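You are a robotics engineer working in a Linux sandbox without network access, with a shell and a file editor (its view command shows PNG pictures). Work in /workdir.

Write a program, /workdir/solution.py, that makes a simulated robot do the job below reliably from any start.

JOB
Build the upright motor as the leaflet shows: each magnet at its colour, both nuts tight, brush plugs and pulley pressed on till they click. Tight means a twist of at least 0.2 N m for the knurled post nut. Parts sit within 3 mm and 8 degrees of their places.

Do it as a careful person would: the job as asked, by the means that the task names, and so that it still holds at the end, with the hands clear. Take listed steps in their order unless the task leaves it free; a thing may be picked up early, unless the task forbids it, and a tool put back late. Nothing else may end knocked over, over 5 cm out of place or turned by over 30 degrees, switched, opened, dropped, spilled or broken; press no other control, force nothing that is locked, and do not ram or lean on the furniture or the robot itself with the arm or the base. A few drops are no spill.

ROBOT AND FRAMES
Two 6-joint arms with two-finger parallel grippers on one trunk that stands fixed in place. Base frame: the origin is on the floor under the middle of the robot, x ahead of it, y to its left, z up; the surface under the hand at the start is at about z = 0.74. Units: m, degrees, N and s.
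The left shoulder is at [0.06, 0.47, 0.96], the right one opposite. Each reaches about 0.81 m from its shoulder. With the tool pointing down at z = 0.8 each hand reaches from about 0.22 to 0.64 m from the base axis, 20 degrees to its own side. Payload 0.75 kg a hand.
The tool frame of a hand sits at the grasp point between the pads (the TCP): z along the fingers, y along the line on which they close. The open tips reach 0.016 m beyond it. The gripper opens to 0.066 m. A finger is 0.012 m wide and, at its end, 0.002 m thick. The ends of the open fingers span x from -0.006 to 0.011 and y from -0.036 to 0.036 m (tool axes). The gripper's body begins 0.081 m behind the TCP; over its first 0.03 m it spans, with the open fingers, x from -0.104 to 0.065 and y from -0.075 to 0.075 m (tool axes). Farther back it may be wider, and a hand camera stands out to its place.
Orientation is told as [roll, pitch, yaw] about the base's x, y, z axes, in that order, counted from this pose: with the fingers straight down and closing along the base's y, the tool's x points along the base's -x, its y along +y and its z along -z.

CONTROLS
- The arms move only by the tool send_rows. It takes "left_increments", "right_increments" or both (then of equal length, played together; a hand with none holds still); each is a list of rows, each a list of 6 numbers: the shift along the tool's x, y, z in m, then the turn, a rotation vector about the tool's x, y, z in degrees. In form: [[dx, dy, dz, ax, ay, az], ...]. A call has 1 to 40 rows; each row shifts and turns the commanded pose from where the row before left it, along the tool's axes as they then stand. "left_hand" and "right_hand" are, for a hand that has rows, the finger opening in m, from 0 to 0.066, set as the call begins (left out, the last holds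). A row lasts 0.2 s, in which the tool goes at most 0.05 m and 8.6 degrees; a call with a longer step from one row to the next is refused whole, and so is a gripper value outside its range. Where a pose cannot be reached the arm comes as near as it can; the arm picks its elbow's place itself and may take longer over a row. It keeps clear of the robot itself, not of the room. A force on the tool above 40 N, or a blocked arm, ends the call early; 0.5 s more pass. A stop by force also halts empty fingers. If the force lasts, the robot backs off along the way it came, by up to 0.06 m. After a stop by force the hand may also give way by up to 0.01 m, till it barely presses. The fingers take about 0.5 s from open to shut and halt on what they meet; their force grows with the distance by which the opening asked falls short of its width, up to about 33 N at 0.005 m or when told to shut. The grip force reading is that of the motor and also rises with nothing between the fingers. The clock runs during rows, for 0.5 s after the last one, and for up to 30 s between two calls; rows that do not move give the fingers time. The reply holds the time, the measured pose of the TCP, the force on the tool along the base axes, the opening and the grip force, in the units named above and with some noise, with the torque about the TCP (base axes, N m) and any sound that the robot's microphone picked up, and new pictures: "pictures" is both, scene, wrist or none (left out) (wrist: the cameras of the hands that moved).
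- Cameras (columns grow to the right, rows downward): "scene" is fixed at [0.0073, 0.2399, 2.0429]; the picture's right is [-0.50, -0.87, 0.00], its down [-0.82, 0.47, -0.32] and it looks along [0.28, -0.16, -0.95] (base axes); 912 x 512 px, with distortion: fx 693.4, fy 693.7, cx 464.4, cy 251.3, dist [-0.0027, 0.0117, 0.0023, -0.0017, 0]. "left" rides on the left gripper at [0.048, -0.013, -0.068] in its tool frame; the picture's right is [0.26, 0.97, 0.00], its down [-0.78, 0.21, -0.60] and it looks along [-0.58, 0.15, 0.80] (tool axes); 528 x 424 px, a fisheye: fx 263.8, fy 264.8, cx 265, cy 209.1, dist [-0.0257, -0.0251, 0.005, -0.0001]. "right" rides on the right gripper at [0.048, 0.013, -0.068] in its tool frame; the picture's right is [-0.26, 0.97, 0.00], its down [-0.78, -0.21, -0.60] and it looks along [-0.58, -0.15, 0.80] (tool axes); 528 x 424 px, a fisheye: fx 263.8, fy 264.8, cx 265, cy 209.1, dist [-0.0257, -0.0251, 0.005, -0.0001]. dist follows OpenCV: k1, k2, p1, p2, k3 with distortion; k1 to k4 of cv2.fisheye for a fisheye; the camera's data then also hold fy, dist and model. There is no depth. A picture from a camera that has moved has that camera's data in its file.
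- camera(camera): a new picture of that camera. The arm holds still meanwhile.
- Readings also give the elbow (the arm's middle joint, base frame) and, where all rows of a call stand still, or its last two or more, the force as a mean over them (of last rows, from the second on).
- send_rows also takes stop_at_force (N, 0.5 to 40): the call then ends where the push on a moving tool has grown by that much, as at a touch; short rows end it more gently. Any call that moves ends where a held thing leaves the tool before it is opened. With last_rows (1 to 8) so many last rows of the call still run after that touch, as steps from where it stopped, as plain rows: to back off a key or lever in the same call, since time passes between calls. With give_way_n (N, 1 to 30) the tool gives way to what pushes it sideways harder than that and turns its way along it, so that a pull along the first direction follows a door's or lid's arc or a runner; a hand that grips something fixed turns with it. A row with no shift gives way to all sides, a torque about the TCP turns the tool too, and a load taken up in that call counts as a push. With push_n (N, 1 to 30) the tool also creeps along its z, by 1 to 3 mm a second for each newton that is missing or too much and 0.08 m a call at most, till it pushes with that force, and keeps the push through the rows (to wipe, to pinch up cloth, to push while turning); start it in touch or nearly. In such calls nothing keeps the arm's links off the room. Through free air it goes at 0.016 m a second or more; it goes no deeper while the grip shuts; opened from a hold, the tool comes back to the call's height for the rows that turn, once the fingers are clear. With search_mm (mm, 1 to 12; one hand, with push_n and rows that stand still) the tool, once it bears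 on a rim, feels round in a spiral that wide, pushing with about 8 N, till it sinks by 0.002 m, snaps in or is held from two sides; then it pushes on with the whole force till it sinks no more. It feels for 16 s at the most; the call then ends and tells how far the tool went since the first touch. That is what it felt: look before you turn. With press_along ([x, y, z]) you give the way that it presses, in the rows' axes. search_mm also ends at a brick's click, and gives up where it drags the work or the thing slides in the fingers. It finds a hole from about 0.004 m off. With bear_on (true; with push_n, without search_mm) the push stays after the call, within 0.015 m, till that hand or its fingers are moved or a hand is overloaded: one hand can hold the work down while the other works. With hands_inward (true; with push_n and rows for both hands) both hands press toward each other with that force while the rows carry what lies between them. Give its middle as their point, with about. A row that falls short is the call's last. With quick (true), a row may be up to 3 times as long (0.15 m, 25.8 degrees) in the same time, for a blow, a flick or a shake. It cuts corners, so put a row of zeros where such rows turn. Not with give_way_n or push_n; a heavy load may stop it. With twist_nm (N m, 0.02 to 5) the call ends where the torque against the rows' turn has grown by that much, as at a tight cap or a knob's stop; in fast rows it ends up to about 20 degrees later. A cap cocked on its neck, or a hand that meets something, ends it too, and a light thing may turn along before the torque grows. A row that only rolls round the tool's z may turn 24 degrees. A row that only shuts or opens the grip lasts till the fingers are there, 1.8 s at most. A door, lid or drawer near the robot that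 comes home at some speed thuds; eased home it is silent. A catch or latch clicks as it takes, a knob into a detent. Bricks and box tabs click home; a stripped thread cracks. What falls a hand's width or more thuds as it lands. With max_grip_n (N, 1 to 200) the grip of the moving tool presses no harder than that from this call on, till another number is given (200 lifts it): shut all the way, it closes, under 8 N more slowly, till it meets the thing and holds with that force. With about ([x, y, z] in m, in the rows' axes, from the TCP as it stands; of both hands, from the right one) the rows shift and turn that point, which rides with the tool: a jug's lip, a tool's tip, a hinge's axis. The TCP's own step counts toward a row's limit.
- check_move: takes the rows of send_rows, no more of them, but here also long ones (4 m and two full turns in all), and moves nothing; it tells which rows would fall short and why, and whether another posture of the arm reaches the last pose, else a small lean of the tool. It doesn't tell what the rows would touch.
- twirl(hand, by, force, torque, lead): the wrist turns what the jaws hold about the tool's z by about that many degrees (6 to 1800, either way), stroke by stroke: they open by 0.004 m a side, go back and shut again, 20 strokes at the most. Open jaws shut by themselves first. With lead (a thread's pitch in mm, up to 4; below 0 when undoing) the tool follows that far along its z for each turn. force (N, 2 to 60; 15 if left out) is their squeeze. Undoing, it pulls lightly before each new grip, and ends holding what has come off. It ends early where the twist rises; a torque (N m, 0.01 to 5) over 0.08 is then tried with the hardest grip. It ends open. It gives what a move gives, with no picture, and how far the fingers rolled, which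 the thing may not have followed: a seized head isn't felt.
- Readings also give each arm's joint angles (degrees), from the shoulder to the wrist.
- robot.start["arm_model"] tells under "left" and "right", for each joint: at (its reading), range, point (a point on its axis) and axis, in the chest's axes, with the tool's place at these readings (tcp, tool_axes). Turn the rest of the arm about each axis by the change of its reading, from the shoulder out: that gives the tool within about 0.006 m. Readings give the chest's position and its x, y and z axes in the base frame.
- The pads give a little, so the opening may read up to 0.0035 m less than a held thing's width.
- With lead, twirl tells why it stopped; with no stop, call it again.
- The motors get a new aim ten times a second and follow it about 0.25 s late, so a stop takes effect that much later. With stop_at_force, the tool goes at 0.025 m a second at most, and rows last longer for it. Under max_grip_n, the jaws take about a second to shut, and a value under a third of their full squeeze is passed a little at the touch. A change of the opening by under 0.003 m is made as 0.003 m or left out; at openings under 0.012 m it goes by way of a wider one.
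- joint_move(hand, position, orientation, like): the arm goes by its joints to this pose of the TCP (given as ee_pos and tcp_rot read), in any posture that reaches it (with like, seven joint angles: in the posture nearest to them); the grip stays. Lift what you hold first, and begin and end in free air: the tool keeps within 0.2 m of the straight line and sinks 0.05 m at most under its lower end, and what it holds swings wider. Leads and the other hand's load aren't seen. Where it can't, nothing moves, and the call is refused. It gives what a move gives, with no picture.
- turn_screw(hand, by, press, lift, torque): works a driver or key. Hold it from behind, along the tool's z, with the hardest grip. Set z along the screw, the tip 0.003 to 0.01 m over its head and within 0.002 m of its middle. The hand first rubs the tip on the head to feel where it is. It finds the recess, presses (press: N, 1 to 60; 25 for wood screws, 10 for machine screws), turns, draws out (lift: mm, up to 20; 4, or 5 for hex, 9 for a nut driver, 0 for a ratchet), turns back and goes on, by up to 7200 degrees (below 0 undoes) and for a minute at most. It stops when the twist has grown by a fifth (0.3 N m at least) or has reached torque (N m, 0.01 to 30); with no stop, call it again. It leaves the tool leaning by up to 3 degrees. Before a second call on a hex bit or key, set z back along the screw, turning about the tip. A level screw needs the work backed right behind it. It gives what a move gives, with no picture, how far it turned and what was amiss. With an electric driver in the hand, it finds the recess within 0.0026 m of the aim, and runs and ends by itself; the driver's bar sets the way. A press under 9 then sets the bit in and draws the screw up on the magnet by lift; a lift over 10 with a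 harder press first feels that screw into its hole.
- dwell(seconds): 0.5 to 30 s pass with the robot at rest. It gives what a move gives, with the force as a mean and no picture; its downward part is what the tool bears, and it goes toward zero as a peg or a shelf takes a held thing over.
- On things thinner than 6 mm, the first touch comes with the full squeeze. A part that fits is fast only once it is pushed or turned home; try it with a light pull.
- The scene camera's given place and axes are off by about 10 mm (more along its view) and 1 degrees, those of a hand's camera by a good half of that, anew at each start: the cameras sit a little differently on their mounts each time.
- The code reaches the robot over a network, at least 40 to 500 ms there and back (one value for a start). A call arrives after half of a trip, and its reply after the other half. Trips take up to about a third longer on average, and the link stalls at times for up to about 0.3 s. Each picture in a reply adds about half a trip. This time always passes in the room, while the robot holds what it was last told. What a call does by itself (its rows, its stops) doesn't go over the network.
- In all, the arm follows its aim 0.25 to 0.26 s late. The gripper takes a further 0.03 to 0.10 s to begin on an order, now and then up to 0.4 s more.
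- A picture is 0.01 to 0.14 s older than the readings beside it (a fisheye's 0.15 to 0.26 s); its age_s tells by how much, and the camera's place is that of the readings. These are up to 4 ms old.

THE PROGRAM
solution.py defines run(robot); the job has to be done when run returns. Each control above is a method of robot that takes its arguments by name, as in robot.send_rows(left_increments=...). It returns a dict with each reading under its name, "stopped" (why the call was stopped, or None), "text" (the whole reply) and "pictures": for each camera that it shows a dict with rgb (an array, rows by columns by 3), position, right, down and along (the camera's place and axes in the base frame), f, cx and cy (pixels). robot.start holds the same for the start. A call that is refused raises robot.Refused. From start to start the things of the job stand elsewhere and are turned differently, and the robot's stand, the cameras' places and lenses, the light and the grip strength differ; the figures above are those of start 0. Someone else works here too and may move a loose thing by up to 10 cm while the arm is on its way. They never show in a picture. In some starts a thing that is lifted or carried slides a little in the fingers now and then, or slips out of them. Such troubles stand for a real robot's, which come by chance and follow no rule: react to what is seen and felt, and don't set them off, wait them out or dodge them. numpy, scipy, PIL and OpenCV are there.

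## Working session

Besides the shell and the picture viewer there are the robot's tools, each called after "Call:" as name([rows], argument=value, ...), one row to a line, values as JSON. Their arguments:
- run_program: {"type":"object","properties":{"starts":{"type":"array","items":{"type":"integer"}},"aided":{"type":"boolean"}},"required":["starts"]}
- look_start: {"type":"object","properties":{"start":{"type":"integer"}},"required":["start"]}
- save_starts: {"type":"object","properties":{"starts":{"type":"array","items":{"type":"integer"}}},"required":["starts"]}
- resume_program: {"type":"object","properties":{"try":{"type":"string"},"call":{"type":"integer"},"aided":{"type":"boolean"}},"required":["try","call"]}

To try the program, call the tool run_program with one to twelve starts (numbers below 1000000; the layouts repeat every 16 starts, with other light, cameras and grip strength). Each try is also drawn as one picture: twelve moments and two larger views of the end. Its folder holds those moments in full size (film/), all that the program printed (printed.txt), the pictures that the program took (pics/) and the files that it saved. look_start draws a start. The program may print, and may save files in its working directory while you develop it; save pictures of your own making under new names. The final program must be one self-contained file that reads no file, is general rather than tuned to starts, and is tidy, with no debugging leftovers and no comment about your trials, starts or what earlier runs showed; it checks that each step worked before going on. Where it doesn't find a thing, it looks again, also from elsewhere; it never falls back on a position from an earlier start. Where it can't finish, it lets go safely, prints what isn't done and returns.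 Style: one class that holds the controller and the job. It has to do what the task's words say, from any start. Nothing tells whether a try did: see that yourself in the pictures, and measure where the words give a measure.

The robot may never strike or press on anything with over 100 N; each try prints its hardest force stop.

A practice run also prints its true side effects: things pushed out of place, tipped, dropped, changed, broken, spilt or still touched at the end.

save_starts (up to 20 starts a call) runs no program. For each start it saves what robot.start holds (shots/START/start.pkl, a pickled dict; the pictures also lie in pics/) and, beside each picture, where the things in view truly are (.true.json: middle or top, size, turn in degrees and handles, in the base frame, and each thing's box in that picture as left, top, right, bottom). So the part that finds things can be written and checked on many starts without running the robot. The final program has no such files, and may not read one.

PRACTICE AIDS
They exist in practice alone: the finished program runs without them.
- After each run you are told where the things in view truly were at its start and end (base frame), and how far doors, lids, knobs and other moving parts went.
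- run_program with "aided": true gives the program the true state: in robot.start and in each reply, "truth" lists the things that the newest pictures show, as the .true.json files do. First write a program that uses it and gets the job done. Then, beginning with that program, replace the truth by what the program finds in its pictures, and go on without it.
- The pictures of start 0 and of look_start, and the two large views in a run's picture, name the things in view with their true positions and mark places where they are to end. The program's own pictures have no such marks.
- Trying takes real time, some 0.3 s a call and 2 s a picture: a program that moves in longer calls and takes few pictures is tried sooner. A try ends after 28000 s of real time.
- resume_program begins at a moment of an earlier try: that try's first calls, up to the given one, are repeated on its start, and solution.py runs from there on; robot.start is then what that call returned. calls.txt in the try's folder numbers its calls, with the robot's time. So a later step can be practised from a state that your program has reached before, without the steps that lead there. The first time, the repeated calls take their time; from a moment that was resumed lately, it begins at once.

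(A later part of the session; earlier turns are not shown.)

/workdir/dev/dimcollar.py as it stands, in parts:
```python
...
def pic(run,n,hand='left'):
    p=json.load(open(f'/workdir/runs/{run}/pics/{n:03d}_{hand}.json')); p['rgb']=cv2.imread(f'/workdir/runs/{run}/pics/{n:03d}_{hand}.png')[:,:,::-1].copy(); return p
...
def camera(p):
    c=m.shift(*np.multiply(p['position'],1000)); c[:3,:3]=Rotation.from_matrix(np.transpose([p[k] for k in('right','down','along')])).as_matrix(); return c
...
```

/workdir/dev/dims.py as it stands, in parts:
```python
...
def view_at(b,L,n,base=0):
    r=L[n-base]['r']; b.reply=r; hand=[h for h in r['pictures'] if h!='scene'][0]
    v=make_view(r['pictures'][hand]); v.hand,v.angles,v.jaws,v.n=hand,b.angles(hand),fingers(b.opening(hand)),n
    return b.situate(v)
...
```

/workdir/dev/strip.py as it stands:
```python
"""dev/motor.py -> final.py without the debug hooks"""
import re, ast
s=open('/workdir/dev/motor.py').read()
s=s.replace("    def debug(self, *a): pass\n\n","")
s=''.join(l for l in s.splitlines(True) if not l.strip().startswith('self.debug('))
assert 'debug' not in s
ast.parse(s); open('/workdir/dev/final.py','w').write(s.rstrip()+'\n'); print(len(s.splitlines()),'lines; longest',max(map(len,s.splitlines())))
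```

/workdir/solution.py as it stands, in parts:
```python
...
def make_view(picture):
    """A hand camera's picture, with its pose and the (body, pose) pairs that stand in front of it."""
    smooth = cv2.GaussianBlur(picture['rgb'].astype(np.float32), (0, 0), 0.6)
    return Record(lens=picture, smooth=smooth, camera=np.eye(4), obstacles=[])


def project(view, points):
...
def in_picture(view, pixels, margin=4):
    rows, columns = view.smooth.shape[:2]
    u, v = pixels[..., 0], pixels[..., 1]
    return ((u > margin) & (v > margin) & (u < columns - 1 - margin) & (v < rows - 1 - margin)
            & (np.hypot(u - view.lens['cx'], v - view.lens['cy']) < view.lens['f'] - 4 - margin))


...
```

```bash
cd /workdir && cp solution.py dev/final_061.py && ./build && ./py dev/strip.py && diff dev/final.py solution.py; cp dev/final.py solution.py && awk '{ if (length>125) print FILENAME": "FNR }' solution.py; python3 -m py_compile solution.py && cp -r src src_062; sed -i 's/fingers(b.opening(hand)),n/fingers(b.opening(hand),True),n/' dev/dims.py; rm -rf __pycache__
```

```text
1883 lines; longest 125
263,264c263
< def fingers(opening, snug=False):
<     """Both fingers. Their roots have room to spare, unless they are to be snug so as to hide no more than they do."""
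---
> def fingers(opening):
267,268c266,267
<         for solid, trim in zip(solids, (0, snug)):
<             offset = np.array([-5.4 * trim, side * (opening / 2 + 0.8 * trim), 0])
---
>         offset = np.array([0, side * opening / 2, 0])
>         for solid in solids:
886c885
<         view.hand, view.angles, view.jaws = hand, self.angles(hand), fingers(self.opening(hand), snug=True)
---
>         view.hand, view.angles, view.jaws = hand, self.angles(hand), fingers(self.opening(hand))
```

Call:
run_program(starts=[331,344,345,346,347,348,349,350,351,352,354,355])

```text
start 331: the program ran to its end; ended at 1472 s after 570 calls; force stops 0; side effects: none; picture: runs/062_start331/film.png
truly, at the start (base frame, m): steel yoke ring middle [0.603, 0.085, 0.756], turned 129.0 degrees; red magnet middle [0.378, 0.295, 0.759], turned -155.0 degrees; blue magnet middle [0.307, 0.132, 0.759], turned 86.0 degrees; copper armature middle [0.345, -0.036, 0.789], turned 137.0 degrees; white thrust collar middle [0.321, 0.205, 0.744], turned 12.0 degrees; brown bearing bridge middle [0.417, 0.231, 0.744], turned -164.0 degrees; knurled post nut middle [0.364, 0.12, 0.746], turned 50.0 degrees; knurled post nut middle [0.31, -0.127, 0.746], turned 152.0 degrees; black brush plug middle [0.488, -0.074, 0.746], turned -166.0 degrees; black brush plug middle [0.438, -0.15, 0.746], turned 13.0 degrees; yellow drive pulley middle [0.365, -0.041, 0.746], turned 64.0 degrees; motor foot middle [0.45, 0.06, 0.786], turned -90.0 degrees; blue mailer right inner wall middle [0.427, 0.386, 0.741], turned to 0.0 degrees (shut 90.0, open 0.0); drilled parts block middle [0.585, -0.04, 0.751], turned -90.0 degrees; blue mailer right wall top middle [0.427, 0.42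, 0.741], turned to 0.0 degrees (shut 90.0, open 0.0); blue mailer right front ear middle [0.335, 0.463, 0.741], turned to -0.0 degrees (shut 90.0, open 0.0)
truly, at the end (base frame, m): steel yoke ring middle [0.446, 0.06, 0.77], turned 82.0 degrees; red magnet middle [0.446, 0.079, 0.776], turned 87.0 degrees; blue magnet middle [0.445, 0.041, 0.776], turned -91.0 degrees; copper armature middle [0.446, 0.06, 0.804], turned 104.0 degrees; brown bearing bridge middle [0.446, 0.059, 0.819], turned 87.0 degrees; knurled post nut middle [0.447, 0.106, 0.829], turned 57.0 degrees; knurled post nut middle [0.444, 0.014, 0.829], turned 147.0 degrees; black brush plug middle [0.446, 0.074, 0.822], turned -109.0 degrees; black brush plug middle [0.445, 0.045, 0.822], turned -107.0 degrees; yellow drive pulley middle [0.446, 0.06, 0.846], turned 17.0 degrees; blue mailer right front ear middle [0.335, 0.463, 0.741], turned to -0.0 degrees (shut 90.0, open 0.0); blue mailer right wall top middle [0.427, 0.42, 0.741], turned to 0.0 degrees (shut 90.0, open 0.0); blue mailer right inner wall middle [0.427, 0.386, 0.741], turned to 0.0 degrees (shut 90.0, open 0.0); blue mailer right outer wall middle [0.427, 0.455, 0.741], turned to 0.0 degrees (shut 90.0, open 0.0); blue mailer front wall middle [0.334, 0.595, 0.741], turned to 0.0 degrees (shut 90.0, open 0.0); blue mailer middle [0.427, 0.595, 0.741], turned -90.0 degrees
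truly, parts that move: blue mailer right inner wall turns from 90 (shut) to 0 (open) degrees: 0 at the start, 0 to 0 on the way, 0 at the end; blue mailer right wall top turns from 90 (shut) to 0 (open) degrees: 0 at the start, 0 to 0 on the way, 0 at the end; blue mailer right front ear turns from 90 (shut) to 0 (open) degrees: -0 at the start, -0 to -0 on the way, -0 at the end; blue mailer right outer wall turns from 90 (shut) to 0 (open) degrees: 0 at the start, 0 to 0 on the way, 0 at the end; blue mailer front wall turns from 90 (shut) to 0 (open) degrees: 0 at the start, 0 to 0 on the way, 0 at the end; blue mailer right back ear turns from 90 (shut) to 0 (open) degrees: 0 at the start, 0 to 0 on the way, 0 at the end; blue mailer right lid wing turns from 90 (shut) to 0 (open) degrees: 0 at the start, 0 to 0 on the way, 0 at the end
The motor is built.

start 344: the program ran to its end; ended at 1699 s after 575 calls; force stops 0; side effects: none; picture: runs/062_start344/film.png
truly, at the start (base frame, m): steel yoke ring middle [0.409, 0.144, 0.756], turned -75.0 degrees; red magnet middle [0.318, 0.187, 0.759], turned 162.0 degrees; blue magnet middle [0.29, 0.12, 0.759], turned -140.0 degrees; copper armature middle [0.326, -0.274, 0.789], turned -118.0 degrees; white thrust collar middle [0.319, -0.211, 0.744], turned 79.0 degrees; brown bearing bridge middle [0.534, 0.101, 0.744], turned -73.0 degrees; knurled post nut middle [0.273, -0.207, 0.746], turned -55.0 degrees; knurled post nut middle [0.255, -0.136, 0.746], turned -110.0 degrees; black brush plug middle [0.46, 0.052, 0.746], turned 172.0 degrees; black brush plug middle [0.451, -0.183, 0.746], turned 53.0 degrees; yellow drive pulley middle [0.384, -0.23, 0.746], turned -81.0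 degrees; motor foot middle [0.4, -0.04, 0.786], turned -90.0 degrees; blue mailer right inner wall middle [0.377, 0.286, 0.741], turned to 0.0 degrees (shut 90.0, open 0.0); blue mailer right wall top middle [0.377, 0.32, 0.741], turned to 0.0 degrees (shut 90.0, open 0.0); blue mailer right outer wall middle [0.377, 0.355, 0.741], turned to 0.0 degrees (shut 90.0, open 0.0); blue mailer right front ear middle [0.285, 0.363, 0.741], turned to -0.0 degrees (shut 90.0, open 0.0)
truly, at the end (base frame, m): steel yoke ring middle [0.399, -0.04, 0.77], turned -137.0 degrees; red magnet middle [0.4, -0.021, 0.776], turned 89.0 degrees; blue magnet middle [0.4, -0.059, 0.776], turned -86.0 degrees; copper armature middle [0.399, -0.04, 0.804], turned -72.0 degrees; brown bearing bridge middle [0.399, -0.04, 0.819], turned -90.0 degrees; knurled post nut middle [0.399, 0.006, 0.829], turned -135.0 degrees; knurled post nut middle [0.399, -0.086, 0.829], turned -126.0 degrees; black brush plug middle [0.399, -0.026, 0.822], turned -102.0 degrees; black brush plug middle [0.399, -0.055, 0.822], turned 75.0 degrees; yellow drive pulley middle [0.399, -0.04, 0.846], turned -49.0 degrees; blue mailer right front ear middle [0.285, 0.363, 0.741], turned to -0.0 degrees (shut 90.0, open 0.0); blue mailer front wall middle [0.284, 0.495, 0.741], turned to 0.0 degrees (shut 90.0, open 0.0); blue mailer right outer wall middle [0.377, 0.355, 0.741], turned to 0.0 degrees (shut 90.0, open 0.0); blue mailer middle [0.377, 0.495, 0.741], turned -90.0 degrees; blue mailer right wall top middle [0.377, 0.32, 0.741], turned to 0.0 degrees (shut 90.0, open 0.0); blue mailer right inner wall middle [0.377, 0.286, 0.741], turned to 0.0 degrees (shut 90.0, open 0.0)
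truly, parts that move: blue mailer right inner wall turns from 90 (shut) to 0 (open) degrees: 0 at the start, 0 to 0 on the way, 0 at the end; blue mailer right wall top turns from 90 (shut) to 0 (open) degrees: 0 at the start, 0 to 0 on the way, 0 at the end; blue mailer right outer wall turns from 90 (shut) to 0 (open) degrees: 0 at the start, 0 to 0 on the way, 0 at the end; blue mailer right front ear turns from 90 (shut) to 0 (open) degrees: -0 at the start, -0 to -0 on the way, -0 at the end; blue mailer front wall turns from 90 (shut) to 0 (open) degrees: 0 at the start, 0 to 0 on the way, 0 at the end; blue mailer right back ear turns from 90 (shut) to 0 (open) degrees: 0 at the start, 0 to 0 on the way, 0 at the end; blue mailer right lid wing turns from 90 (shut) to 0 (open) degrees: 0 at the start, 0 to 0 on the way, 0 at the end
The motor is built.

start 345: the program ran to its end; ended at 1581 s after 561 calls; force stops 0; side effects: none; picture: runs/062_start345/film.png
truly, at the start (base frame, m): steel yoke ring middle [0.413, 0.035, 0.756], turned -66.0 degrees; red magnet middle [0.321, 0.116, 0.759], turned 63.0 degrees; blue magnet middle [0.295, -0.019, 0.759], turned 26.0 degrees; copper armature middle [0.357, -0.229, 0.789], turned -50.0 degrees; white thrust collar middle [0.295, -0.169, 0.744], turned -121.0 degrees; brown bearing bridge middle [0.572, 0.007, 0.744], turned -50.0 degrees; knurled post nut middle [0.311, -0.116, 0.746], turned -106.0 degrees; knurled post nut middle [0.385, -0.298, 0.746], turned -3.0 degrees; black brush plug middle [0.478, -0.191, 0.746], turned -141.0 degrees; black brush plug middle [0.468, -0.315, 0.746], turned -63.0 degrees; yellow drive pulley middle [0.429, -0.247, 0.746], turned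 14.0 degrees; motor foot middle [0.45, -0.09, 0.786], turned -90.0 degrees; drilled parts block middle [0.585, -0.19, 0.751], turned -90.0 degrees; blue mailer right inner wall middle [0.427, 0.236, 0.741], turned to 0.0 degrees (shut 90.0, open 0.0); blue mailer right wall top middle [0.427, 0.27, 0.741], turned to 0.0 degrees (shut 90.0, open 0.0); blue mailer right front ear middle [0.335, 0.313, 0.741], turned to -0.0 degrees (shut 90.0, open 0.0)
truly, at the end (base frame, m): steel yoke ring middle [0.448, -0.09, 0.77], turned -82.0 degrees; red magnet middle [0.447, -0.071, 0.776], turned 94.0 degrees; blue magnet middle [0.447, -0.11, 0.776], turned -89.0 degrees; copper armature middle [0.449, -0.089, 0.804], turned -20.0 degrees; brown bearing bridge middle [0.449, -0.089, 0.819], turned -90.0 degrees; knurled post nut middle [0.449, -0.136, 0.829], turned -126.0 degrees; knurled post nut middle [0.448, -0.044, 0.829], turned -36.0 degrees; black brush plug middle [0.449, -0.075, 0.822], turned -137.0 degrees; black brush plug middle [0.449, -0.104, 0.822], turned -83.0 degrees; yellow drive pulley middle [0.449, -0.089, 0.846], turned 29.0 degrees; blue mailer front wall middle [0.334, 0.445, 0.741], turned to 0.0 degrees (shut 90.0, open 0.0); blue mailer right front ear middle [0.335, 0.313, 0.741], turned to -0.0 degrees (shut 90.0, open 0.0); blue mailer middle [0.427, 0.445, 0.741], turned -90.0 degrees; blue mailer left front ear middle [0.335, 0.577, 0.741], turned to -0.0 degrees (shut 90.0, open 0.0); blue mailer right outer wall middle [0.427, 0.305, 0.741], turned to 0.0 degrees (shut 90.0, open 0.0); blue mailer right wall top middle [0.427, 0.27, 0.741], turned to 0.0 degrees (shut 90.0, open 0.0)
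truly, parts that move: blue mailer right inner wall turns from 90 (shut) to 0 (open) degrees: 0 at the start, 0 to 0 on the way, 0 at the end; blue mailer right wall top turns from 90 (shut) to 0 (open) degrees: 0 at the start, 0 to 0 on the way, 0 at the end; blue mailer right front ear turns from 90 (shut) to 0 (open) degrees: -0 at the start, -0 to -0 on the way, -0 at the end; blue mailer right outer wall turns from 90 (shut) to 0 (open) degrees: 0 at the start, 0 to 0 on the way, 0 at the end; blue mailer front wall turns from 90 (shut) to 0 (open) degrees: 0 at the start, 0 to 0 on the way, 0 at the end; blue mailer left front ear turns from 90 (shut) to 0 (open) degrees: -0 at the start, -0 to -0 on the way, -0 at the end; blue mailer right back ear turns from 90 (shut) to 0 (open) degrees: 0 at the start, 0 to 0 on the way, 0 at the end; blue mailer right lid wing turns from 90 (shut) to 0 (open) degrees: 0 at the start, 0 to 0 on the way, 0 at the end
The motor is built.

start 346: the program ran to its end; ended at 1490 s after 586 calls; force stops 0; side effects: none; picture: runs/062_start346/film.png
truly, at the start (base frame, m): steel yoke ring middle [0.546, 0.088, 0.756], turned 78.0 degrees; red magnet middle [0.361, 0.14, 0.759], turned 66.0 degrees; blue magnet middle [0.262, 0.144, 0.759], turned 158.0 degrees; copper armature middle [0.42, -0.129, 0.789], turned -120.0 degrees; white thrust collar middle [0.319, 0.019, 0.744], turned 106.0 degrees; brown bearing bridge middle [0.441, 0.197, 0.744], turned 168.0 degrees; knurled post nut middle [0.359, -0.154, 0.746], turned 122.0 degrees; knurled post nut middle [0.306, -0.105, 0.746], turned 169.0 degrees; black brush plug middle [0.572, -0.176, 0.746], turned -122.0 degrees; black brush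 plug middle [0.476, -0.107, 0.746], turned -117.0 degrees; yellow drive pulley middle [0.484, -0.189, 0.746], turned 92.0 degrees; motor foot middle [0.4, 0.01, 0.786], turned -90.0 degrees; blue mailer right inner wall middle [0.377, 0.336, 0.741], turned to 0.0 degrees (shut 90.0, open 0.0); drilled parts block middle [0.535, -0.09, 0.751], turned -90.0 degrees; blue mailer right wall top middle [0.377, 0.37, 0.741], turned to 0.0 degrees (shut 90.0, open 0.0); blue mailer right outer wall middle [0.377, 0.405, 0.741], turned to 0.0 degrees (shut 90.0, open 0.0)
truly, at the end (base frame, m): steel yoke ring middle [0.399, 0.01, 0.77], turned 19.0 degrees; red magnet middle [0.4, 0.03, 0.776], turned 88.0 degrees; blue magnet middle [0.4, -0.009, 0.776], turned -86.0 degrees; copper armature middle [0.399, 0.01, 0.804], turned -94.0 degrees; brown bearing bridge middle [0.399, 0.01, 0.819], turned 91.0 degrees; knurled post nut middle [0.399, 0.057, 0.829], turned -168.0 degrees; knurled post nut middle [0.4, -0.035, 0.829], turned 148.0 degrees; black brush plug middle [0.399, 0.024, 0.822], turned -105.0 degrees; black brush plug middle [0.399, -0.005, 0.822], turned 95.0 degrees; yellow drive pulley middle [0.399, 0.01, 0.846], turned 168.0 degrees; blue mailer right front ear middle [0.285, 0.413, 0.741], turned to -0.0 degrees (shut 90.0, open 0.0); blue mailer right outer wall middle [0.377, 0.405, 0.741], turned to 0.0 degrees (shut 90.0, open 0.0); blue mailer right wall top middle [0.377, 0.37, 0.741], turned to 0.0 degrees (shut 90.0, open 0.0); blue mailer right inner wall middle [0.377, 0.336, 0.741], turned to 0.0 degrees (shut 90.0, open 0.0); blue mailer front wall middle [0.284, 0.545, 0.741], turned to 0.0 degrees (shut 90.0, open 0.0); blue mailer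 middle [0.377, 0.545, 0.741], turned -90.0 degrees
truly, parts that move: blue mailer right inner wall turns from 90 (shut) to 0 (open) degrees: 0 at the start, 0 to 0 on the way, 0 at the end; blue mailer right wall top turns from 90 (shut) to 0 (open) degrees: 0 at the start, 0 to 0 on the way, 0 at the end; blue mailer right outer wall turns from 90 (shut) to 0 (open) degrees: 0 at the start, 0 to 0 on the way, 0 at the end; blue mailer right front ear turns from 90 (shut) to 0 (open) degrees: -0 at the start, -0 to -0 on the way, -0 at the end; blue mailer front wall turns from 90 (shut) to 0 (open) degrees: 0 at the start, 0 to 0 on the way, 0 at the end; blue mailer right back ear turns from 90 (shut) to 0 (open) degrees: 0 at the start, 0 to 0 on the way, 0 at the end; blue mailer right lid wing turns from 90 (shut) to 0 (open) degrees: 0 at the start, 0 to 0 on the way, 0 at the end
ring: the ring is not where it was
The motor is built.

start 347: the program ran to its end; ended at 1459 s after 574 calls; force stops 0; side effects: none; picture: runs/062_start347/film.png
truly, at the start (base frame, m): steel yoke ring middle [0.603, 0.085, 0.756], turned 129.0 degrees; red magnet middle [0.378, 0.295, 0.759], turned -155.0 degrees; blue magnet middle [0.307, 0.132, 0.759], turned 86.0 degrees; copper armature middle [0.345, -0.036, 0.789], turned 137.0 degrees; white thrust collar middle [0.321, 0.205, 0.744], turned 12.0 degrees; brown bearing bridge middle [0.417, 0.231, 0.744], turned -164.0 degrees; knurled post nut middle [0.364, 0.121, 0.746], turned 50.0 degrees; knurled post nut middle [0.31, -0.127, 0.746], turned 152.0 degrees; black brush plug middle [0.488, -0.074, 0.746], turned -166.0 degrees; black brush plug middle [0.438, -0.15, 0.746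], turned 13.0 degrees; yellow drive pulley middle [0.365, -0.04, 0.746], turned 64.0 degrees; motor foot middle [0.45, 0.06, 0.786], turned -90.0 degrees; blue mailer right inner wall middle [0.427, 0.386, 0.741], turned to 0.0 degrees (shut 90.0, open 0.0); blue mailer right wall top middle [0.427, 0.42, 0.741], turned to 0.0 degrees (shut 90.0, open 0.0); blue mailer right front ear middle [0.335, 0.463, 0.741], turned to -0.0 degrees (shut 90.0, open 0.0); blue mailer right outer wall middle [0.427, 0.455, 0.741], turned to 0.0 degrees (shut 90.0, open 0.0)
truly, at the end (base frame, m): steel yoke ring middle [0.445, 0.06, 0.77], turned 83.0 degrees; red magnet middle [0.448, 0.079, 0.776], turned 83.0 degrees; blue magnet middle [0.445, 0.041, 0.776], turned -91.0 degrees; copper armature middle [0.445, 0.059, 0.804], turned 104.0 degrees; brown bearing bridge middle [0.445, 0.06, 0.819], turned 87.0 degrees; knurled post nut middle [0.447, 0.105, 0.829], turned 55.0 degrees; knurled post nut middle [0.442, 0.014, 0.829], turned 144.0 degrees; black brush plug middle [0.446, 0.074, 0.822], turned -109.0 degrees; black brush plug middle [0.445, 0.045, 0.822], turned -105.0 degrees; yellow drive pulley middle [0.445, 0.059, 0.846], turned 17.0 degrees; blue mailer right front ear middle [0.335, 0.463, 0.741], turned to -0.0 degrees (shut 90.0, open 0.0); blue mailer right wall top middle [0.427, 0.42, 0.741], turned to 0.0 degrees (shut 90.0, open 0.0); blue mailer right inner wall middle [0.427, 0.386, 0.741], turned to 0.0 degrees (shut 90.0, open 0.0); blue mailer right outer wall middle [0.427, 0.455, 0.741], turned to 0.0 degrees (shut 90.0, open 0.0); blue mailer front wall middle [0.334, 0.595, 0.741], turned to 0.0 degrees (shut 90.0, open 0.0); blue mailer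 middle [0.427, 0.595, 0.741], turned -90.0 degrees
truly, parts that move: blue mailer right inner wall turns from 90 (shut) to 0 (open) degrees: 0 at the start, 0 to 0 on the way, 0 at the end; blue mailer right wall top turns from 90 (shut) to 0 (open) degrees: 0 at the start, 0 to 0 on the way, 0 at the end; blue mailer right front ear turns from 90 (shut) to 0 (open) degrees: -0 at the start, -0 to -0 on the way, -0 at the end; blue mailer right outer wall turns from 90 (shut) to 0 (open) degrees: 0 at the start, 0 to 0 on the way, 0 at the end; blue mailer front wall turns from 90 (shut) to 0 (open) degrees: 0 at the start, 0 to 0 on the way, 0 at the end; blue mailer right back ear turns from 90 (shut) to 0 (open) degrees: 0 at the start, 0 to 0 on the way, 0 at the end; blue mailer right lid wing turns from 90 (shut) to 0 (open) degrees: 0 at the start, 0 to 0 on the way, 0 at the end
The motor is built.

start 348: the program ran to its end; ended at 1946 s after 649 calls; force stops 0; side effects: none; picture: runs/062_start348/film.png
truly, at the start (base frame, m): steel yoke ring middle [0.541, 0.241, 0.756], turned -108.0 degrees; red magnet middle [0.392, 0.115, 0.759], turned -14.0 degrees; blue magnet middle [0.312, -0.136, 0.759], turned -79.0 degrees; copper armature middle [0.478, 0.114, 0.789], turned -38.0 degrees; white thrust collar middle [0.29, -0.212, 0.744], turned 1.0 degrees; brown bearing bridge middle [0.577, 0.056, 0.744], turned -115.0 degrees; knurled post nut middle [0.489, -0.192, 0.746], turned 13.0 degrees; knurled post nut middle [0.347, -0.236, 0.746], turned -175.0 degrees; black brush plug middle [0.661, -0.253, 0.746], turned -118.0 degrees; black brush plug middle [0.54, -0.253, 0.746], turned -159.0 degrees; yellow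 drive pulley middle [0.464, -0.241, 0.746], turned -115.0 degrees; motor foot middle [0.45, -0.04, 0.786], turned -90.0 degrees; drilled parts block middle [0.585, -0.14, 0.751], turned -90.0 degrees; blue mailer right inner wall middle [0.427, 0.286, 0.741], turned to 0.0 degrees (shut 90.0, open 0.0); blue mailer right wall top middle [0.427, 0.32, 0.741], turned to 0.0 degrees (shut 90.0, open 0.0); blue mailer right front ear middle [0.335, 0.363, 0.741], turned to -0.0 degrees (shut 90.0, open 0.0)
truly, at the end (base frame, m): steel yoke ring middle [0.447, -0.031, 0.77], turned -172.0 degrees; red magnet middle [0.447, -0.012, 0.776], turned 88.0 degrees; blue magnet middle [0.448, -0.049, 0.776], turned -86.0 degrees; copper armature middle [0.448, -0.03, 0.804], turned -42.0 degrees; brown bearing bridge middle [0.447, -0.031, 0.819], turned 91.0 degrees; knurled post nut middle [0.449, -0.077, 0.829], turned -9.0 degrees; knurled post nut middle [0.447, 0.015, 0.829], turned 120.0 degrees; black brush plug middle [0.448, -0.046, 0.822], turned 108.0 degrees; black brush plug middle [0.447, -0.017, 0.822], turned -105.0 degrees; yellow drive pulley middle [0.448, -0.031, 0.846], turned -117.0 degrees; blue mailer right front ear middle [0.335, 0.363, 0.741], turned to -0.0 degrees (shut 90.0, open 0.0); blue mailer right outer wall middle [0.427, 0.355, 0.741], turned to 0.0 degrees (shut 90.0, open 0.0); blue mailer middle [0.427, 0.495, 0.741], turned -90.0 degrees; blue mailer right wall top middle [0.427, 0.32, 0.741], turned to 0.0 degrees (shut 90.0, open 0.0); blue mailer right inner wall middle [0.427, 0.286, 0.741], turned to 0.0 degrees (shut 90.0, open 0.0); blue mailer right back ear middle [0.519, 0.363, 0.741], turned to 0.0 degrees (shut 90.0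, open 0.0)
truly, parts that move: blue mailer right inner wall turns from 90 (shut) to 0 (open) degrees: 0 at the start, 0 to 0 on the way, 0 at the end; blue mailer right wall top turns from 90 (shut) to 0 (open) degrees: 0 at the start, 0 to 0 on the way, 0 at the end; blue mailer right front ear turns from 90 (shut) to 0 (open) degrees: -0 at the start, -0 to -0 on the way, -0 at the end; blue mailer right outer wall turns from 90 (shut) to 0 (open) degrees: 0 at the start, 0 to 0 on the way, 0 at the end; blue mailer front wall turns from 90 (shut) to 0 (open) degrees: 0 at the start, 0 to 0 on the way, 0 at the end; blue mailer right back ear turns from 90 (shut) to 0 (open) degrees: 0 at the start, 0 to 0 on the way, 0 at the end; blue mailer right lid wing turns from 90 (shut) to 0 (open) degrees: 0 at the start, 0 to 0 on the way, 0 at the end
left nut: the fingers have slipped off the left nut
right nut: the right nut is not where it was
The motor is built.

start 349: the program ran to its end; ended at 1725 s after 669 calls; force stops 0; side effects: none; picture: runs/062_start349/film.png
truly, at the start (base frame, m): steel yoke ring middle [0.481, 0.306, 0.756], turned 70.0 degrees; red magnet middle [0.411, 0.301, 0.759], turned -25.0 degrees; blue magnet middle [0.383, 0.246, 0.759], turned 140.0 degrees; copper armature middle [0.442, 0.219, 0.789], turned 11.0 degrees; white thrust collar middle [0.434, 0.006, 0.744], turned -47.0 degrees; brown bearing bridge middle [0.636, 0.235, 0.744], turned -106.0 degrees; knurled post nut middle [0.408, 0.079, 0.746], turned -29.0 degrees; knurled post nut middle [0.426, -0.046, 0.746], turned -65.0 degrees; black brush plug middle [0.492, 0.002, 0.746], turned -137.0 degrees; black brush plug middle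 [0.662, -0.088, 0.746], turned -25.0 degrees; yellow drive pulley middle [0.506, -0.063, 0.746], turned -150.0 degrees; motor foot middle [0.5, 0.11, 0.786], turned -90.0 degrees; blue mailer right inner wall middle [0.477, 0.436, 0.741], turned to 0.0 degrees (shut 90.0, open 0.0); drilled parts block middle [0.635, 0.01, 0.751], turned -90.0 degrees; blue mailer right wall top middle [0.477, 0.47, 0.741], turned to 0.0 degrees (shut 90.0, open 0.0); blue mailer right front ear middle [0.385, 0.513, 0.741], turned to -0.0 degrees (shut 90.0, open 0.0)
truly, at the end (base frame, m): steel yoke ring middle [0.488, 0.098, 0.77], turned 28.0 degrees; red magnet middle [0.489, 0.116, 0.776], turned 89.0 degrees; blue magnet middle [0.489, 0.079, 0.776], turned -88.0 degrees; copper armature middle [0.489, 0.098, 0.804], turned -51.0 degrees; brown bearing bridge middle [0.489, 0.098, 0.819], turned -89.0 degrees; knurled post nut middle [0.49, 0.051, 0.829], turned -49.0 degrees; knurled post nut middle [0.488, 0.143, 0.829], turned -13.0 degrees; black brush plug middle [0.489, 0.113, 0.822], turned 86.0 degrees; black brush plug middle [0.489, 0.084, 0.822], turned 133.0 degrees; yellow drive pulley middle [0.489, 0.098, 0.846], turned -149.0 degrees; blue mailer right front ear middle [0.385, 0.513, 0.741], turned to -0.0 degrees (shut 90.0, open 0.0); blue mailer right inner wall middle [0.477, 0.436, 0.741], turned to 0.0 degrees (shut 90.0, open 0.0); blue mailer right wall top middle [0.477, 0.47, 0.741], turned to 0.0 degrees (shut 90.0, open 0.0); blue mailer right outer wall middle [0.477, 0.505, 0.741], turned to 0.0 degrees (shut 90.0, open 0.0); blue mailer front wall middle [0.384, 0.645, 0.741], turned to 0.0 degrees (shut 90.0, open 0.0); blue mailer right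 back ear middle [0.569, 0.513, 0.741], turned to 0.0 degrees (shut 90.0, open 0.0)
truly, parts that move: blue mailer right inner wall turns from 90 (shut) to 0 (open) degrees: 0 at the start, 0 to 0 on the way, 0 at the end; blue mailer right wall top turns from 90 (shut) to 0 (open) degrees: 0 at the start, 0 to 0 on the way, 0 at the end; blue mailer right front ear turns from 90 (shut) to 0 (open) degrees: -0 at the start, -0 to -0 on the way, -0 at the end; blue mailer right outer wall turns from 90 (shut) to 0 (open) degrees: 0 at the start, 0 to 0 on the way, 0 at the end; blue mailer front wall turns from 90 (shut) to 0 (open) degrees: 0 at the start, 0 to 0 on the way, 0 at the end; blue mailer right back ear turns from 90 (shut) to 0 (open) degrees: 0 at the start, 0 to 0 on the way, 0 at the end; blue mailer right lid wing turns from 90 (shut) to 0 (open) degrees: 0 at the start, 0 to 0 on the way, 0 at the end
right nut: the fingers have caught on the right nut
The motor is built.

start 350: the program ran to its end; ended at 1401 s after 560 calls; force stops 0; side effects: none; picture: runs/062_start350/film.png
truly, at the start (base frame, m): steel yoke ring middle [0.307, 0.088, 0.756], turned 74.0 degrees; red magnet middle [0.418, 0.125, 0.759], turned 68.0 degrees; blue magnet middle [0.382, 0.036, 0.759], turned -123.0 degrees; copper armature middle [0.526, -0.023, 0.789], turned -37.0 degrees; white thrust collar middle [0.335, -0.189, 0.744], turned 72.0 degrees; brown bearing bridge middle [0.553, 0.091, 0.744], turned 136.0 degrees; knurled post nut middle [0.25, -0.129, 0.746], turned 21.0 degrees; knurled post nut middle [0.31, -0.308, 0.746], turned -162.0 degrees; black brush plug middle [0.542, -0.154, 0.761], turned 87.0 degrees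; black brush plug middle [0.479, -0.171, 0.746], turned 69.0 degrees; yellow drive pulley middle [0.398, -0.284, 0.746], turned -41.0 degrees; motor foot middle [0.4, -0.09, 0.786], turned -90.0 degrees; blue mailer right inner wall middle [0.377, 0.236, 0.741], turned to 0.0 degrees (shut 90.0, open 0.0); drilled parts block middle [0.543, -0.14, 0.751], turned -93.0 degrees; blue mailer right wall top middle [0.377, 0.27, 0.741], turned to 0.0 degrees (shut 90.0, open 0.0); blue mailer right front ear middle [0.285, 0.313, 0.741], turned to -0.0 degrees (shut 90.0, open 0.0)
truly, at the end (base frame, m): steel yoke ring middle [0.398, -0.09, 0.77], turned 73.0 degrees; red magnet middle [0.398, -0.071, 0.776], turned 90.0 degrees; blue magnet middle [0.4, -0.11, 0.776], turned -85.0 degrees; copper armature middle [0.398, -0.09, 0.804], turned 8.0 degrees; brown bearing bridge middle [0.399, -0.09, 0.819], turned 89.0 degrees; knurled post nut middle [0.399, -0.044, 0.829], turned 2.0 degrees; knurled post nut middle [0.398, -0.136, 0.829], turned -155.0 degrees; black brush plug middle [0.399, -0.105, 0.822], turned 119.0 degrees; black brush plug middle [0.399, -0.076, 0.822], turned -76.0 degrees; yellow drive pulley middle [0.398, -0.09, 0.846], turned -28.0 degrees; blue mailer front wall middle [0.284, 0.445, 0.741], turned to 0.0 degrees (shut 90.0, open 0.0); blue mailer middle [0.377, 0.445, 0.741], turned -90.0 degrees; blue mailer right front ear middle [0.285, 0.313, 0.741], turned to -0.0 degrees (shut 90.0, open 0.0); blue mailer right outer wall middle [0.377, 0.305, 0.741], turned to 0.0 degrees (shut 90.0, open 0.0); blue mailer left front ear middle [0.285, 0.577, 0.741], turned to -0.0 degrees (shut 90.0, open 0.0); blue mailer right wall top middle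 [0.377, 0.27, 0.741], turned to 0.0 degrees (shut 90.0, open 0.0)
truly, parts that move: blue mailer right inner wall turns from 90 (shut) to 0 (open) degrees: 0 at the start, 0 to 0 on the way, 0 at the end; blue mailer right wall top turns from 90 (shut) to 0 (open) degrees: 0 at the start, 0 to 0 on the way, 0 at the end; blue mailer right front ear turns from 90 (shut) to 0 (open) degrees: -0 at the start, -0 to -0 on the way, -0 at the end; blue mailer right outer wall turns from 90 (shut) to 0 (open) degrees: 0 at the start, 0 to 0 on the way, 0 at the end; blue mailer right back ear turns from 90 (shut) to 0 (open) degrees: 0 at the start, 0 to 0 on the way, 0 at the end; blue mailer front wall turns from 90 (shut) to 0 (open) degrees: 0 at the start, 0 to 0 on the way, 0 at the end; blue mailer left front ear turns from 90 (shut) to 0 (open) degrees: -0 at the start, -0 to -0 on the way, -0 at the end; blue mailer right lid wing turns from 90 (shut) to 0 (open) degrees: 0 at the start, 0 to 0 on the way, 0 at the end
The motor is built.

start 351: the program ran to its end; ended at 1535 s after 634 calls; force stops 0; side effects: none; picture: runs/062_start351/film.png
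truly, at the start (base frame, m): steel yoke ring middle [0.464, 0.195, 0.756], turned -67.0 degrees; red magnet middle [0.441, 0.276, 0.759], turned 73.0 degrees; blue magnet middle [0.303, 0.107, 0.759], turned -97.0 degrees; copper armature middle [0.498, -0.129, 0.789], turned 131.0 degrees; white thrust collar middle [0.388, 0.289, 0.744], turned -5.0 degrees; brown bearing bridge middle [0.535, 0.179, 0.744], turned -89.0 degrees; knurled post nut middle [0.3, -0.019, 0.746], turned 62.0 degrees; knurled post nut middle [0.321, -0.11, 0.746], turned -96.0 degrees; black brush plug middle [0.571, 0.081, 0.746], turned 94.0 degrees; black brush plug middle [0.521, -0.036, 0.746], turned -21.0 degrees; yellow drive pulley middle [0.448, -0.063, 0.746], turned -48.0 degrees; blue mailer right inner wall middle [0.427, 0.386, 0.741], turned to 0.0 degrees (shut 90.0, open 0.0); motor foot middle [0.45, 0.06, 0.786], turned -90.0 degrees; blue mailer right wall top middle [0.427, 0.42, 0.741], turned to 0.0 degrees (shut 90.0, open 0.0); blue mailer right front ear middle [0.335, 0.463, 0.741], turned to -0.0 degrees (shut 90.0, open 0.0); blue mailer right outer wall middle [0.427, 0.455, 0.741], turned to 0.0 degrees (shut 90.0, open 0.0)
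truly, at the end (base frame, m): steel yoke ring middle [0.443, 0.058, 0.77], turned -100.0 degrees; red magnet middle [0.444, 0.078, 0.776], turned 88.0 degrees; blue magnet middle [0.442, 0.039, 0.776], turned -93.0 degrees; copper armature middle [0.443, 0.059, 0.804], turned 127.0 degrees; brown bearing bridge middle [0.443, 0.059, 0.819], turned -93.0 degrees; knurled post nut middle [0.446, 0.105, 0.829], turned 69.0 degrees; knurled post nut middle [0.441, 0.013, 0.829], turned -132.0 degrees; black brush plug middle [0.442, 0.044, 0.822], turned 98.0 degrees; black brush plug middle [0.444, 0.073, 0.822], turned 59.0 degrees; yellow drive pulley middle [0.443, 0.059, 0.846], turned -81.0 degrees; blue mailer right front ear middle [0.335, 0.463, 0.741], turned to -0.0 degrees (shut 90.0, open 0.0); blue mailer right wall top middle [0.427, 0.42, 0.741], turned to 0.0 degrees (shut 90.0, open 0.0); blue mailer right inner wall middle [0.427, 0.386, 0.741], turned to 0.0 degrees (shut 90.0, open 0.0); blue mailer right outer wall middle [0.427, 0.455, 0.741], turned to 0.0 degrees (shut 90.0, open 0.0); blue mailer front wall middle [0.334, 0.595, 0.741], turned to 0.0 degrees (shut 90.0, open 0.0); blue mailer middle [0.427, 0.595, 0.741], turned -90.0 degrees
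truly, parts that move: blue mailer right inner wall turns from 90 (shut) to 0 (open) degrees: 0 at the start, 0 to 0 on the way, 0 at the end; blue mailer right wall top turns from 90 (shut) to 0 (open) degrees: 0 at the start, 0 to 0 on the way, 0 at the end; blue mailer right front ear turns from 90 (shut) to 0 (open) degrees: -0 at the start, -0 to -0 on the way, -0 at the end; blue mailer right outer wall turns from 90 (shut) to 0 (open) degrees: 0 at the start, 0 to 0 on the way, 0 at the end; blue mailer front wall turns from 90 (shut) to 0 (open) degrees: 0 at the start, 0 to 0 on the way, 0 at the end; blue mailer right back ear turns from 90 (shut) to 0 (open) degrees: 0 at the start, 0 to 0 on the way, 0 at the end; blue mailer right lid wing turns from 90 (shut) to 0 (open) degrees: 0 at the start, 0 to 0 on the way, 0 at the end
left plug: the left plug is not where it was
The motor is built.

start 352: the program ran to its end; ended at 1526 s after 541 calls; force stops 0; side effects: none; picture: runs/062_start352/film.png
truly, at the start (base frame, m): steel yoke ring middle [0.431, 0.235, 0.756], turned 164.0 degrees; red magnet middle [0.285, 0.132, 0.759], turned 174.0 degrees; blue magnet middle [0.29, 0.217, 0.759], turned -110.0 degrees; copper armature middle [0.4, -0.154, 0.789], turned 65.0 degrees; white thrust collar middle [0.383, -0.1, 0.744], turned -161.0 degrees; brown bearing bridge middle [0.582, 0.254, 0.744], turned -86.0 degrees; knurled post nut middle [0.24, -0.024, 0.746], turned -50.0 degrees; knurled post nut middle [0.289, -0.122, 0.746], turned 43.0 degrees; black brush plug middle [0.552, 0.074, 0.746], turned 16.0 degrees; black brush plug middle [0.405, -0.055, 0.746], turned 123.0 degrees; yellow drive pulley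 middle [0.454, -0.106, 0.746], turned -49.0 degrees; motor foot middle [0.4, 0.06, 0.786], turned -90.0 degrees; drilled parts block middle [0.535, -0.04, 0.751], turned -90.0 degrees; blue mailer right inner wall middle [0.377, 0.386, 0.741], turned to 0.0 degrees (shut 90.0, open 0.0); blue mailer right wall top middle [0.377, 0.42, 0.741], turned to 0.0 degrees (shut 90.0, open 0.0); blue mailer right outer wall middle [0.377, 0.455, 0.741], turned to 0.0 degrees (shut 90.0, open 0.0)
truly, at the end (base frame, m): steel yoke ring middle [0.399, 0.06, 0.77], turned 133.0 degrees; red magnet middle [0.399, 0.079, 0.776], turned 88.0 degrees; blue magnet middle [0.4, 0.041, 0.776], turned -87.0 degrees; copper armature middle [0.399, 0.06, 0.804], turned 48.0 degrees; brown bearing bridge middle [0.399, 0.061, 0.819], turned -91.0 degrees; knurled post nut middle [0.398, 0.014, 0.829], turned 155.0 degrees; knurled post nut middle [0.399, 0.106, 0.829], turned 23.0 degrees; black brush plug middle [0.399, 0.046, 0.822], turned 91.0 degrees; black brush plug middle [0.399, 0.075, 0.822], turned -91.0 degrees; yellow drive pulley middle [0.399, 0.06, 0.846], turned 26.0 degrees; blue mailer right front ear middle [0.285, 0.463, 0.741], turned to -0.0 degrees (shut 90.0, open 0.0); blue mailer right wall top middle [0.377, 0.42, 0.741], turned to 0.0 degrees (shut 90.0, open 0.0); blue mailer right outer wall middle [0.377, 0.455, 0.741], turned to 0.0 degrees (shut 90.0, open 0.0); blue mailer right inner wall middle [0.377, 0.386, 0.741], turned to 0.0 degrees (shut 90.0, open 0.0); blue mailer right back ear middle [0.469, 0.463, 0.741], turned to 0.0 degrees (shut 90.0, open 0.0); blue mailer front wall middle [0.284, 0.595, 0.741], turned to 0.0 degrees (shut 90.0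, open 0.0)
truly, parts that move: blue mailer right inner wall turns from 90 (shut) to 0 (open) degrees: 0 at the start, 0 to 0 on the way, 0 at the end; blue mailer right wall top turns from 90 (shut) to 0 (open) degrees: 0 at the start, 0 to 0 on the way, 0 at the end; blue mailer right outer wall turns from 90 (shut) to 0 (open) degrees: 0 at the start, 0 to 0 on the way, 0 at the end; blue mailer right front ear turns from 90 (shut) to 0 (open) degrees: -0 at the start, -0 to -0 on the way, -0 at the end; blue mailer right back ear turns from 90 (shut) to 0 (open) degrees: 0 at the start, 0 to 0 on the way, 0 at the end; blue mailer right lid wing turns from 90 (shut) to 0 (open) degrees: 0 at the start, 0 to 0 on the way, 0 at the end; blue mailer front wall turns from 90 (shut) to 0 (open) degrees: 0 at the start, 0 to 0 on the way, 0 at the end
collar: the collar is not where it was
The motor is built.

start 354: the program ran to its end; ended at 1444 s after 568 calls; force stops 0; side effects: none; picture: runs/062_start354/film.png
truly, at the start (base frame, m): steel yoke ring middle [0.55, 0.205, 0.756], turned -104.0 degrees; red magnet middle [0.357, 0.3, 0.759], turned 123.0 degrees; blue magnet middle [0.364, 0.117, 0.759], turned -16.0 degrees; copper armature middle [0.424, -0.112, 0.789], turned -26.0 degrees; white thrust collar middle [0.36, 0.066, 0.744], turned -133.0 degrees; brown bearing bridge middle [0.466, 0.306, 0.744], turned -100.0 degrees; knurled post nut middle [0.305, -0.003, 0.746], turned 36.0 degrees; knurled post nut middle [0.435, -0.026, 0.746], turned 57.0 degrees; black brush plug middle [0.555, 0.101, 0.746], turned 16.0 degrees; black brush plug middle [0.551, -0.062, 0.746], turned 14.0 degrees; yellow drive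 pulley middle [0.489, -0.112, 0.746], turned 71.0 degrees; test panel middle [0.69, -0.71, 0.798], turned -90.0 degrees; motor foot middle [0.45, 0.11, 0.786], turned -90.0 degrees; yellow panel plug middle [0.59, -0.452, 0.746], turned -90.0 degrees; blue mailer right inner wall middle [0.427, 0.436, 0.741], turned to 0.0 degrees (shut 90.0, open 0.0); blue mailer right wall top middle [0.427, 0.47, 0.741], turned to 0.0 degrees (shut 90.0, open 0.0)
truly, at the end (base frame, m): steel yoke ring middle [0.449, 0.11, 0.77], turned -138.0 degrees; red magnet middle [0.449, 0.129, 0.776], turned 88.0 degrees; blue magnet middle [0.449, 0.091, 0.776], turned -90.0 degrees; copper armature middle [0.449, 0.11, 0.804], turned -66.0 degrees; brown bearing bridge middle [0.448, 0.11, 0.819], turned -91.0 degrees; knurled post nut middle [0.448, 0.064, 0.829], turned 43.0 degrees; knurled post nut middle [0.448, 0.156, 0.829], turned 64.0 degrees; black brush plug middle [0.448, 0.124, 0.822], turned -106.0 degrees; black brush plug middle [0.448, 0.095, 0.822], turned -106.0 degrees; yellow drive pulley middle [0.449, 0.11, 0.846], turned 99.0 degrees; blue mailer right front ear middle [0.335, 0.513, 0.741], turned to -0.0 degrees (shut 90.0, open 0.0); blue mailer right inner wall middle [0.427, 0.436, 0.741], turned to 0.0 degrees (shut 90.0, open 0.0); blue mailer right wall top middle [0.427, 0.47, 0.741], turned to 0.0 degrees (shut 90.0, open 0.0); blue mailer right outer wall middle [0.427, 0.505, 0.741], turned to 0.0 degrees (shut 90.0, open 0.0); blue mailer front wall middle [0.334, 0.645, 0.741], turned to 0.0 degrees (shut 90.0, open 0.0); blue mailer right back ear middle [0.519, 0.513, 0.741], turned to 0.0 degrees (shut 90.0, open 0.0)
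truly, parts that move: blue mailer right inner wall turns from 90 (shut) to 0 (open) degrees: 0 at the start, 0 to 0 on the way, 0 at the end; blue mailer right wall top turns from 90 (shut) to 0 (open) degrees: 0 at the start, 0 to 0 on the way, 0 at the end; blue mailer right front ear turns from 90 (shut) to 0 (open) degrees: -0 at the start, -0 to -0 on the way, -0 at the end; blue mailer right outer wall turns from 90 (shut) to 0 (open) degrees: 0 at the start, 0 to 0 on the way, 0 at the end; blue mailer front wall turns from 90 (shut) to 0 (open) degrees: 0 at the start, 0 to 0 on the way, 0 at the end; blue mailer right back ear turns from 90 (shut) to 0 (open) degrees: 0 at the start, 0 to 0 on the way, 0 at the end; blue mailer right lid wing turns from 90 (shut) to 0 (open) degrees: 0 at the start, 0 to 0 on the way, 0 at the end
The motor is built.

start 355: the program ran to its end; ended at 1622 s after 644 calls; force stops 0; side effects: none; picture: runs/062_start355/film.png
truly, at the start (base frame, m): steel yoke ring middle [0.33, 0.095, 0.756], turned 106.0 degrees; red magnet middle [0.369, 0.251, 0.759], turned -68.0 degrees; blue magnet middle [0.432, 0.161, 0.759], turned -71.0 degrees; copper armature middle [0.427, 0.267, 0.789], turned -91.0 degrees; white thrust collar middle [0.32, 0.011, 0.744], turned -51.0 degrees; brown bearing bridge middle [0.568, 0.235, 0.744], turned -121.0 degrees; knurled post nut middle [0.388, -0.074, 0.746], turned 125.0 degrees; knurled post nut middle [0.337, -0.056, 0.746], turned -14.0 degrees; black brush plug middle [0.512, -0.05, 0.746], turned 151.0 degrees; black brush plug middle [0.47, -0.067, 0.746], turned -77.0 degrees; yellow drive pulley middle [0.339, -0.154, 0.746], turned -6.0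 degrees; motor foot middle [0.45, 0.06, 0.786], turned -90.0 degrees; drilled parts block middle [0.552, -0.028, 0.751], turned -82.0 degrees; blue mailer right inner wall middle [0.427, 0.386, 0.741], turned to 0.0 degrees (shut 90.0, open 0.0); blue mailer right wall top middle [0.427, 0.42, 0.741], turned to 0.0 degrees (shut 90.0, open 0.0); blue mailer right front ear middle [0.335, 0.463, 0.741], turned to -0.0 degrees (shut 90.0, open 0.0)
truly, at the end (base frame, m): steel yoke ring middle [0.446, 0.059, 0.77], turned 103.0 degrees; red magnet middle [0.448, 0.079, 0.776], turned 85.0 degrees; blue magnet middle [0.446, 0.04, 0.776], turned -91.0 degrees; copper armature middle [0.446, 0.059, 0.804], turned -141.0 degrees; brown bearing bridge middle [0.446, 0.059, 0.819], turned 86.0 degrees; knurled post nut middle [0.448, 0.105, 0.829], turned -162.0 degrees; knurled post nut middle [0.443, 0.013, 0.829], turned -11.0 degrees; black brush plug middle [0.447, 0.073, 0.822], turned -79.0 degrees; black brush plug middle [0.445, 0.044, 0.822], turned 74.0 degrees; yellow drive pulley middle [0.446, 0.059, 0.846], turned -157.0 degrees; blue mailer right front ear middle [0.335, 0.463, 0.741], turned to -0.0 degrees (shut 90.0, open 0.0); blue mailer right wall top middle [0.427, 0.42, 0.741], turned to 0.0 degrees (shut 90.0, open 0.0); blue mailer right inner wall middle [0.427, 0.386, 0.741], turned to 0.0 degrees (shut 90.0, open 0.0); blue mailer right outer wall middle [0.427, 0.455, 0.741], turned to 0.0 degrees (shut 90.0, open 0.0); blue mailer front wall middle [0.334, 0.595, 0.741], turned to 0.0 degrees (shut 90.0, open 0.0); blue mailer middle [0.427, 0.595, 0.741], turned -90.0 degrees
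truly, parts that move: blue mailer right inner wall turns from 90 (shut) to 0 (open) degrees: 0 at the start, 0 to 0 on the way, 0 at the end; blue mailer right wall top turns from 90 (shut) to 0 (open) degrees: 0 at the start, 0 to 0 on the way, 0 at the end; blue mailer right front ear turns from 90 (shut) to 0 (open) degrees: -0 at the start, -0 to -0 on the way, -0 at the end; blue mailer right outer wall turns from 90 (shut) to 0 (open) degrees: 0 at the start, 0 to 0 on the way, 0 at the end; blue mailer front wall turns from 90 (shut) to 0 (open) degrees: 0 at the start, 0 to 0 on the way, 0 at the end; blue mailer right back ear turns from 90 (shut) to 0 (open) degrees: 0 at the start, 0 to 0 on the way, 0 at the end; blue mailer right lid wing turns from 90 (shut) to 0 (open) degrees: 0 at the start, 0 to 0 on the way, 0 at the end
blue magnet: the blue magnet has turned between the fingers
left nut: the left nut is not where it was
left nut: the left nut is not between the fingers any more
The motor is built.
```

```bash
cd /workdir; cat > dev/collars.py <<'E'
# picks, per run, the picture that shows a white collar on the shaft best (before the bridge is on) 
import glob,re,sys,json,numpy as np,cv2,motor as m
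from dimcollar import pic,camera
feet={331:(450,60),344:(400,-40),345:(450,-90),346:(400,10),347:(450,60),348:(450,-40),349:(500,110),350:(400,-90),351:(450,60),352:(400,60),354:(450,110),355:(450,60)}
ims=[]
for s,f in feet.items():
    run=f'062_start{s}'; best=[]
    for j in sorted(glob.glob(f'/workdir/runs/{run}/pics/*_[lr]*.json')):
        n,h=int(j.split('/')[-1][:3]),j.split('_')[-1][:-5]
        if not 150<n<420: continue
        p=pic(run,n,h); v=m.make_view(p); v.camera=camera(p); P=np.array([*f,811.]); u=m.project(v,P); d=np.linalg.norm(P-v.camera[:3,3])
        if not m.in_picture(v,u,30) or d>300: continue
        r=264/d*48; k=100/r
        c=cv2.warpAffine(p['rgb'][:,:,::-1],np.array([[-k,0,100+k*u[0]],[0,-k,100+k*u[1]]]),(200,200),flags=cv2.INTER_CUBIC)
        hsv=cv2.cvtColor(c,cv2.COLOR_BGR2HSV); copper=((hsv[...,0]>7)&(hsv[...,0]<16)&(hsv[...,1]>150)&(hsv[...,2]>110)).mean(); brown=((hsv[...,0]<7)&(hsv[...,1]>80)&(hsv[...,1]<175)&(hsv[...,2]>50)).mean()
        best.append((n,copper,brown,c))
    first=next((i for i,b in enumerate(best) if b[2]>.09 and any(a[1]>.03 for a in best[:i])),len(best))
    sel=[b for b in best[:first] if b[1]>.012][-4:]
    for b in sel+[(0,0,0,np.zeros((200,200,3),np.uint8))]*(4-len(sel)):
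        c=b[3].copy(); cv2.putText(c,f'{s}:{b[0]}',(3,14),0,.5,(0,255,255),1); ims.append(c)
cv2.imwrite('/workdir/v/b.png',np.vstack([np.hstack(ims[i:i+8]) for i in range(0,len(ims),8)]))
E
./py dev/collars.py; python3 - <<'E'
import glob
T={int(l.split()[0]):float(l.split()[1]) for l in open('/workdir/runs/062_start355/calls.txt')}
print(' '.join(f"{int(f.split('/')[-1][:3])}{f.split('_')[-1][0]}" for f in sorted(glob.glob('/workdir/runs/062_start355/pics/*.png')) if 230<int(f.split('/')[-1][:3])<420))
E
```

```text
232l 241l 245l 247l 251l 258l 261l 274l 277l 283r 285r 287r 289r 291r 293r 297r 300r 309l 314l 319l 323l 325l 327l 329l 334r 336r 340r 344r 356l 361l 365l 370l 373l 382l 385l 390l 399l 411l 415l
```

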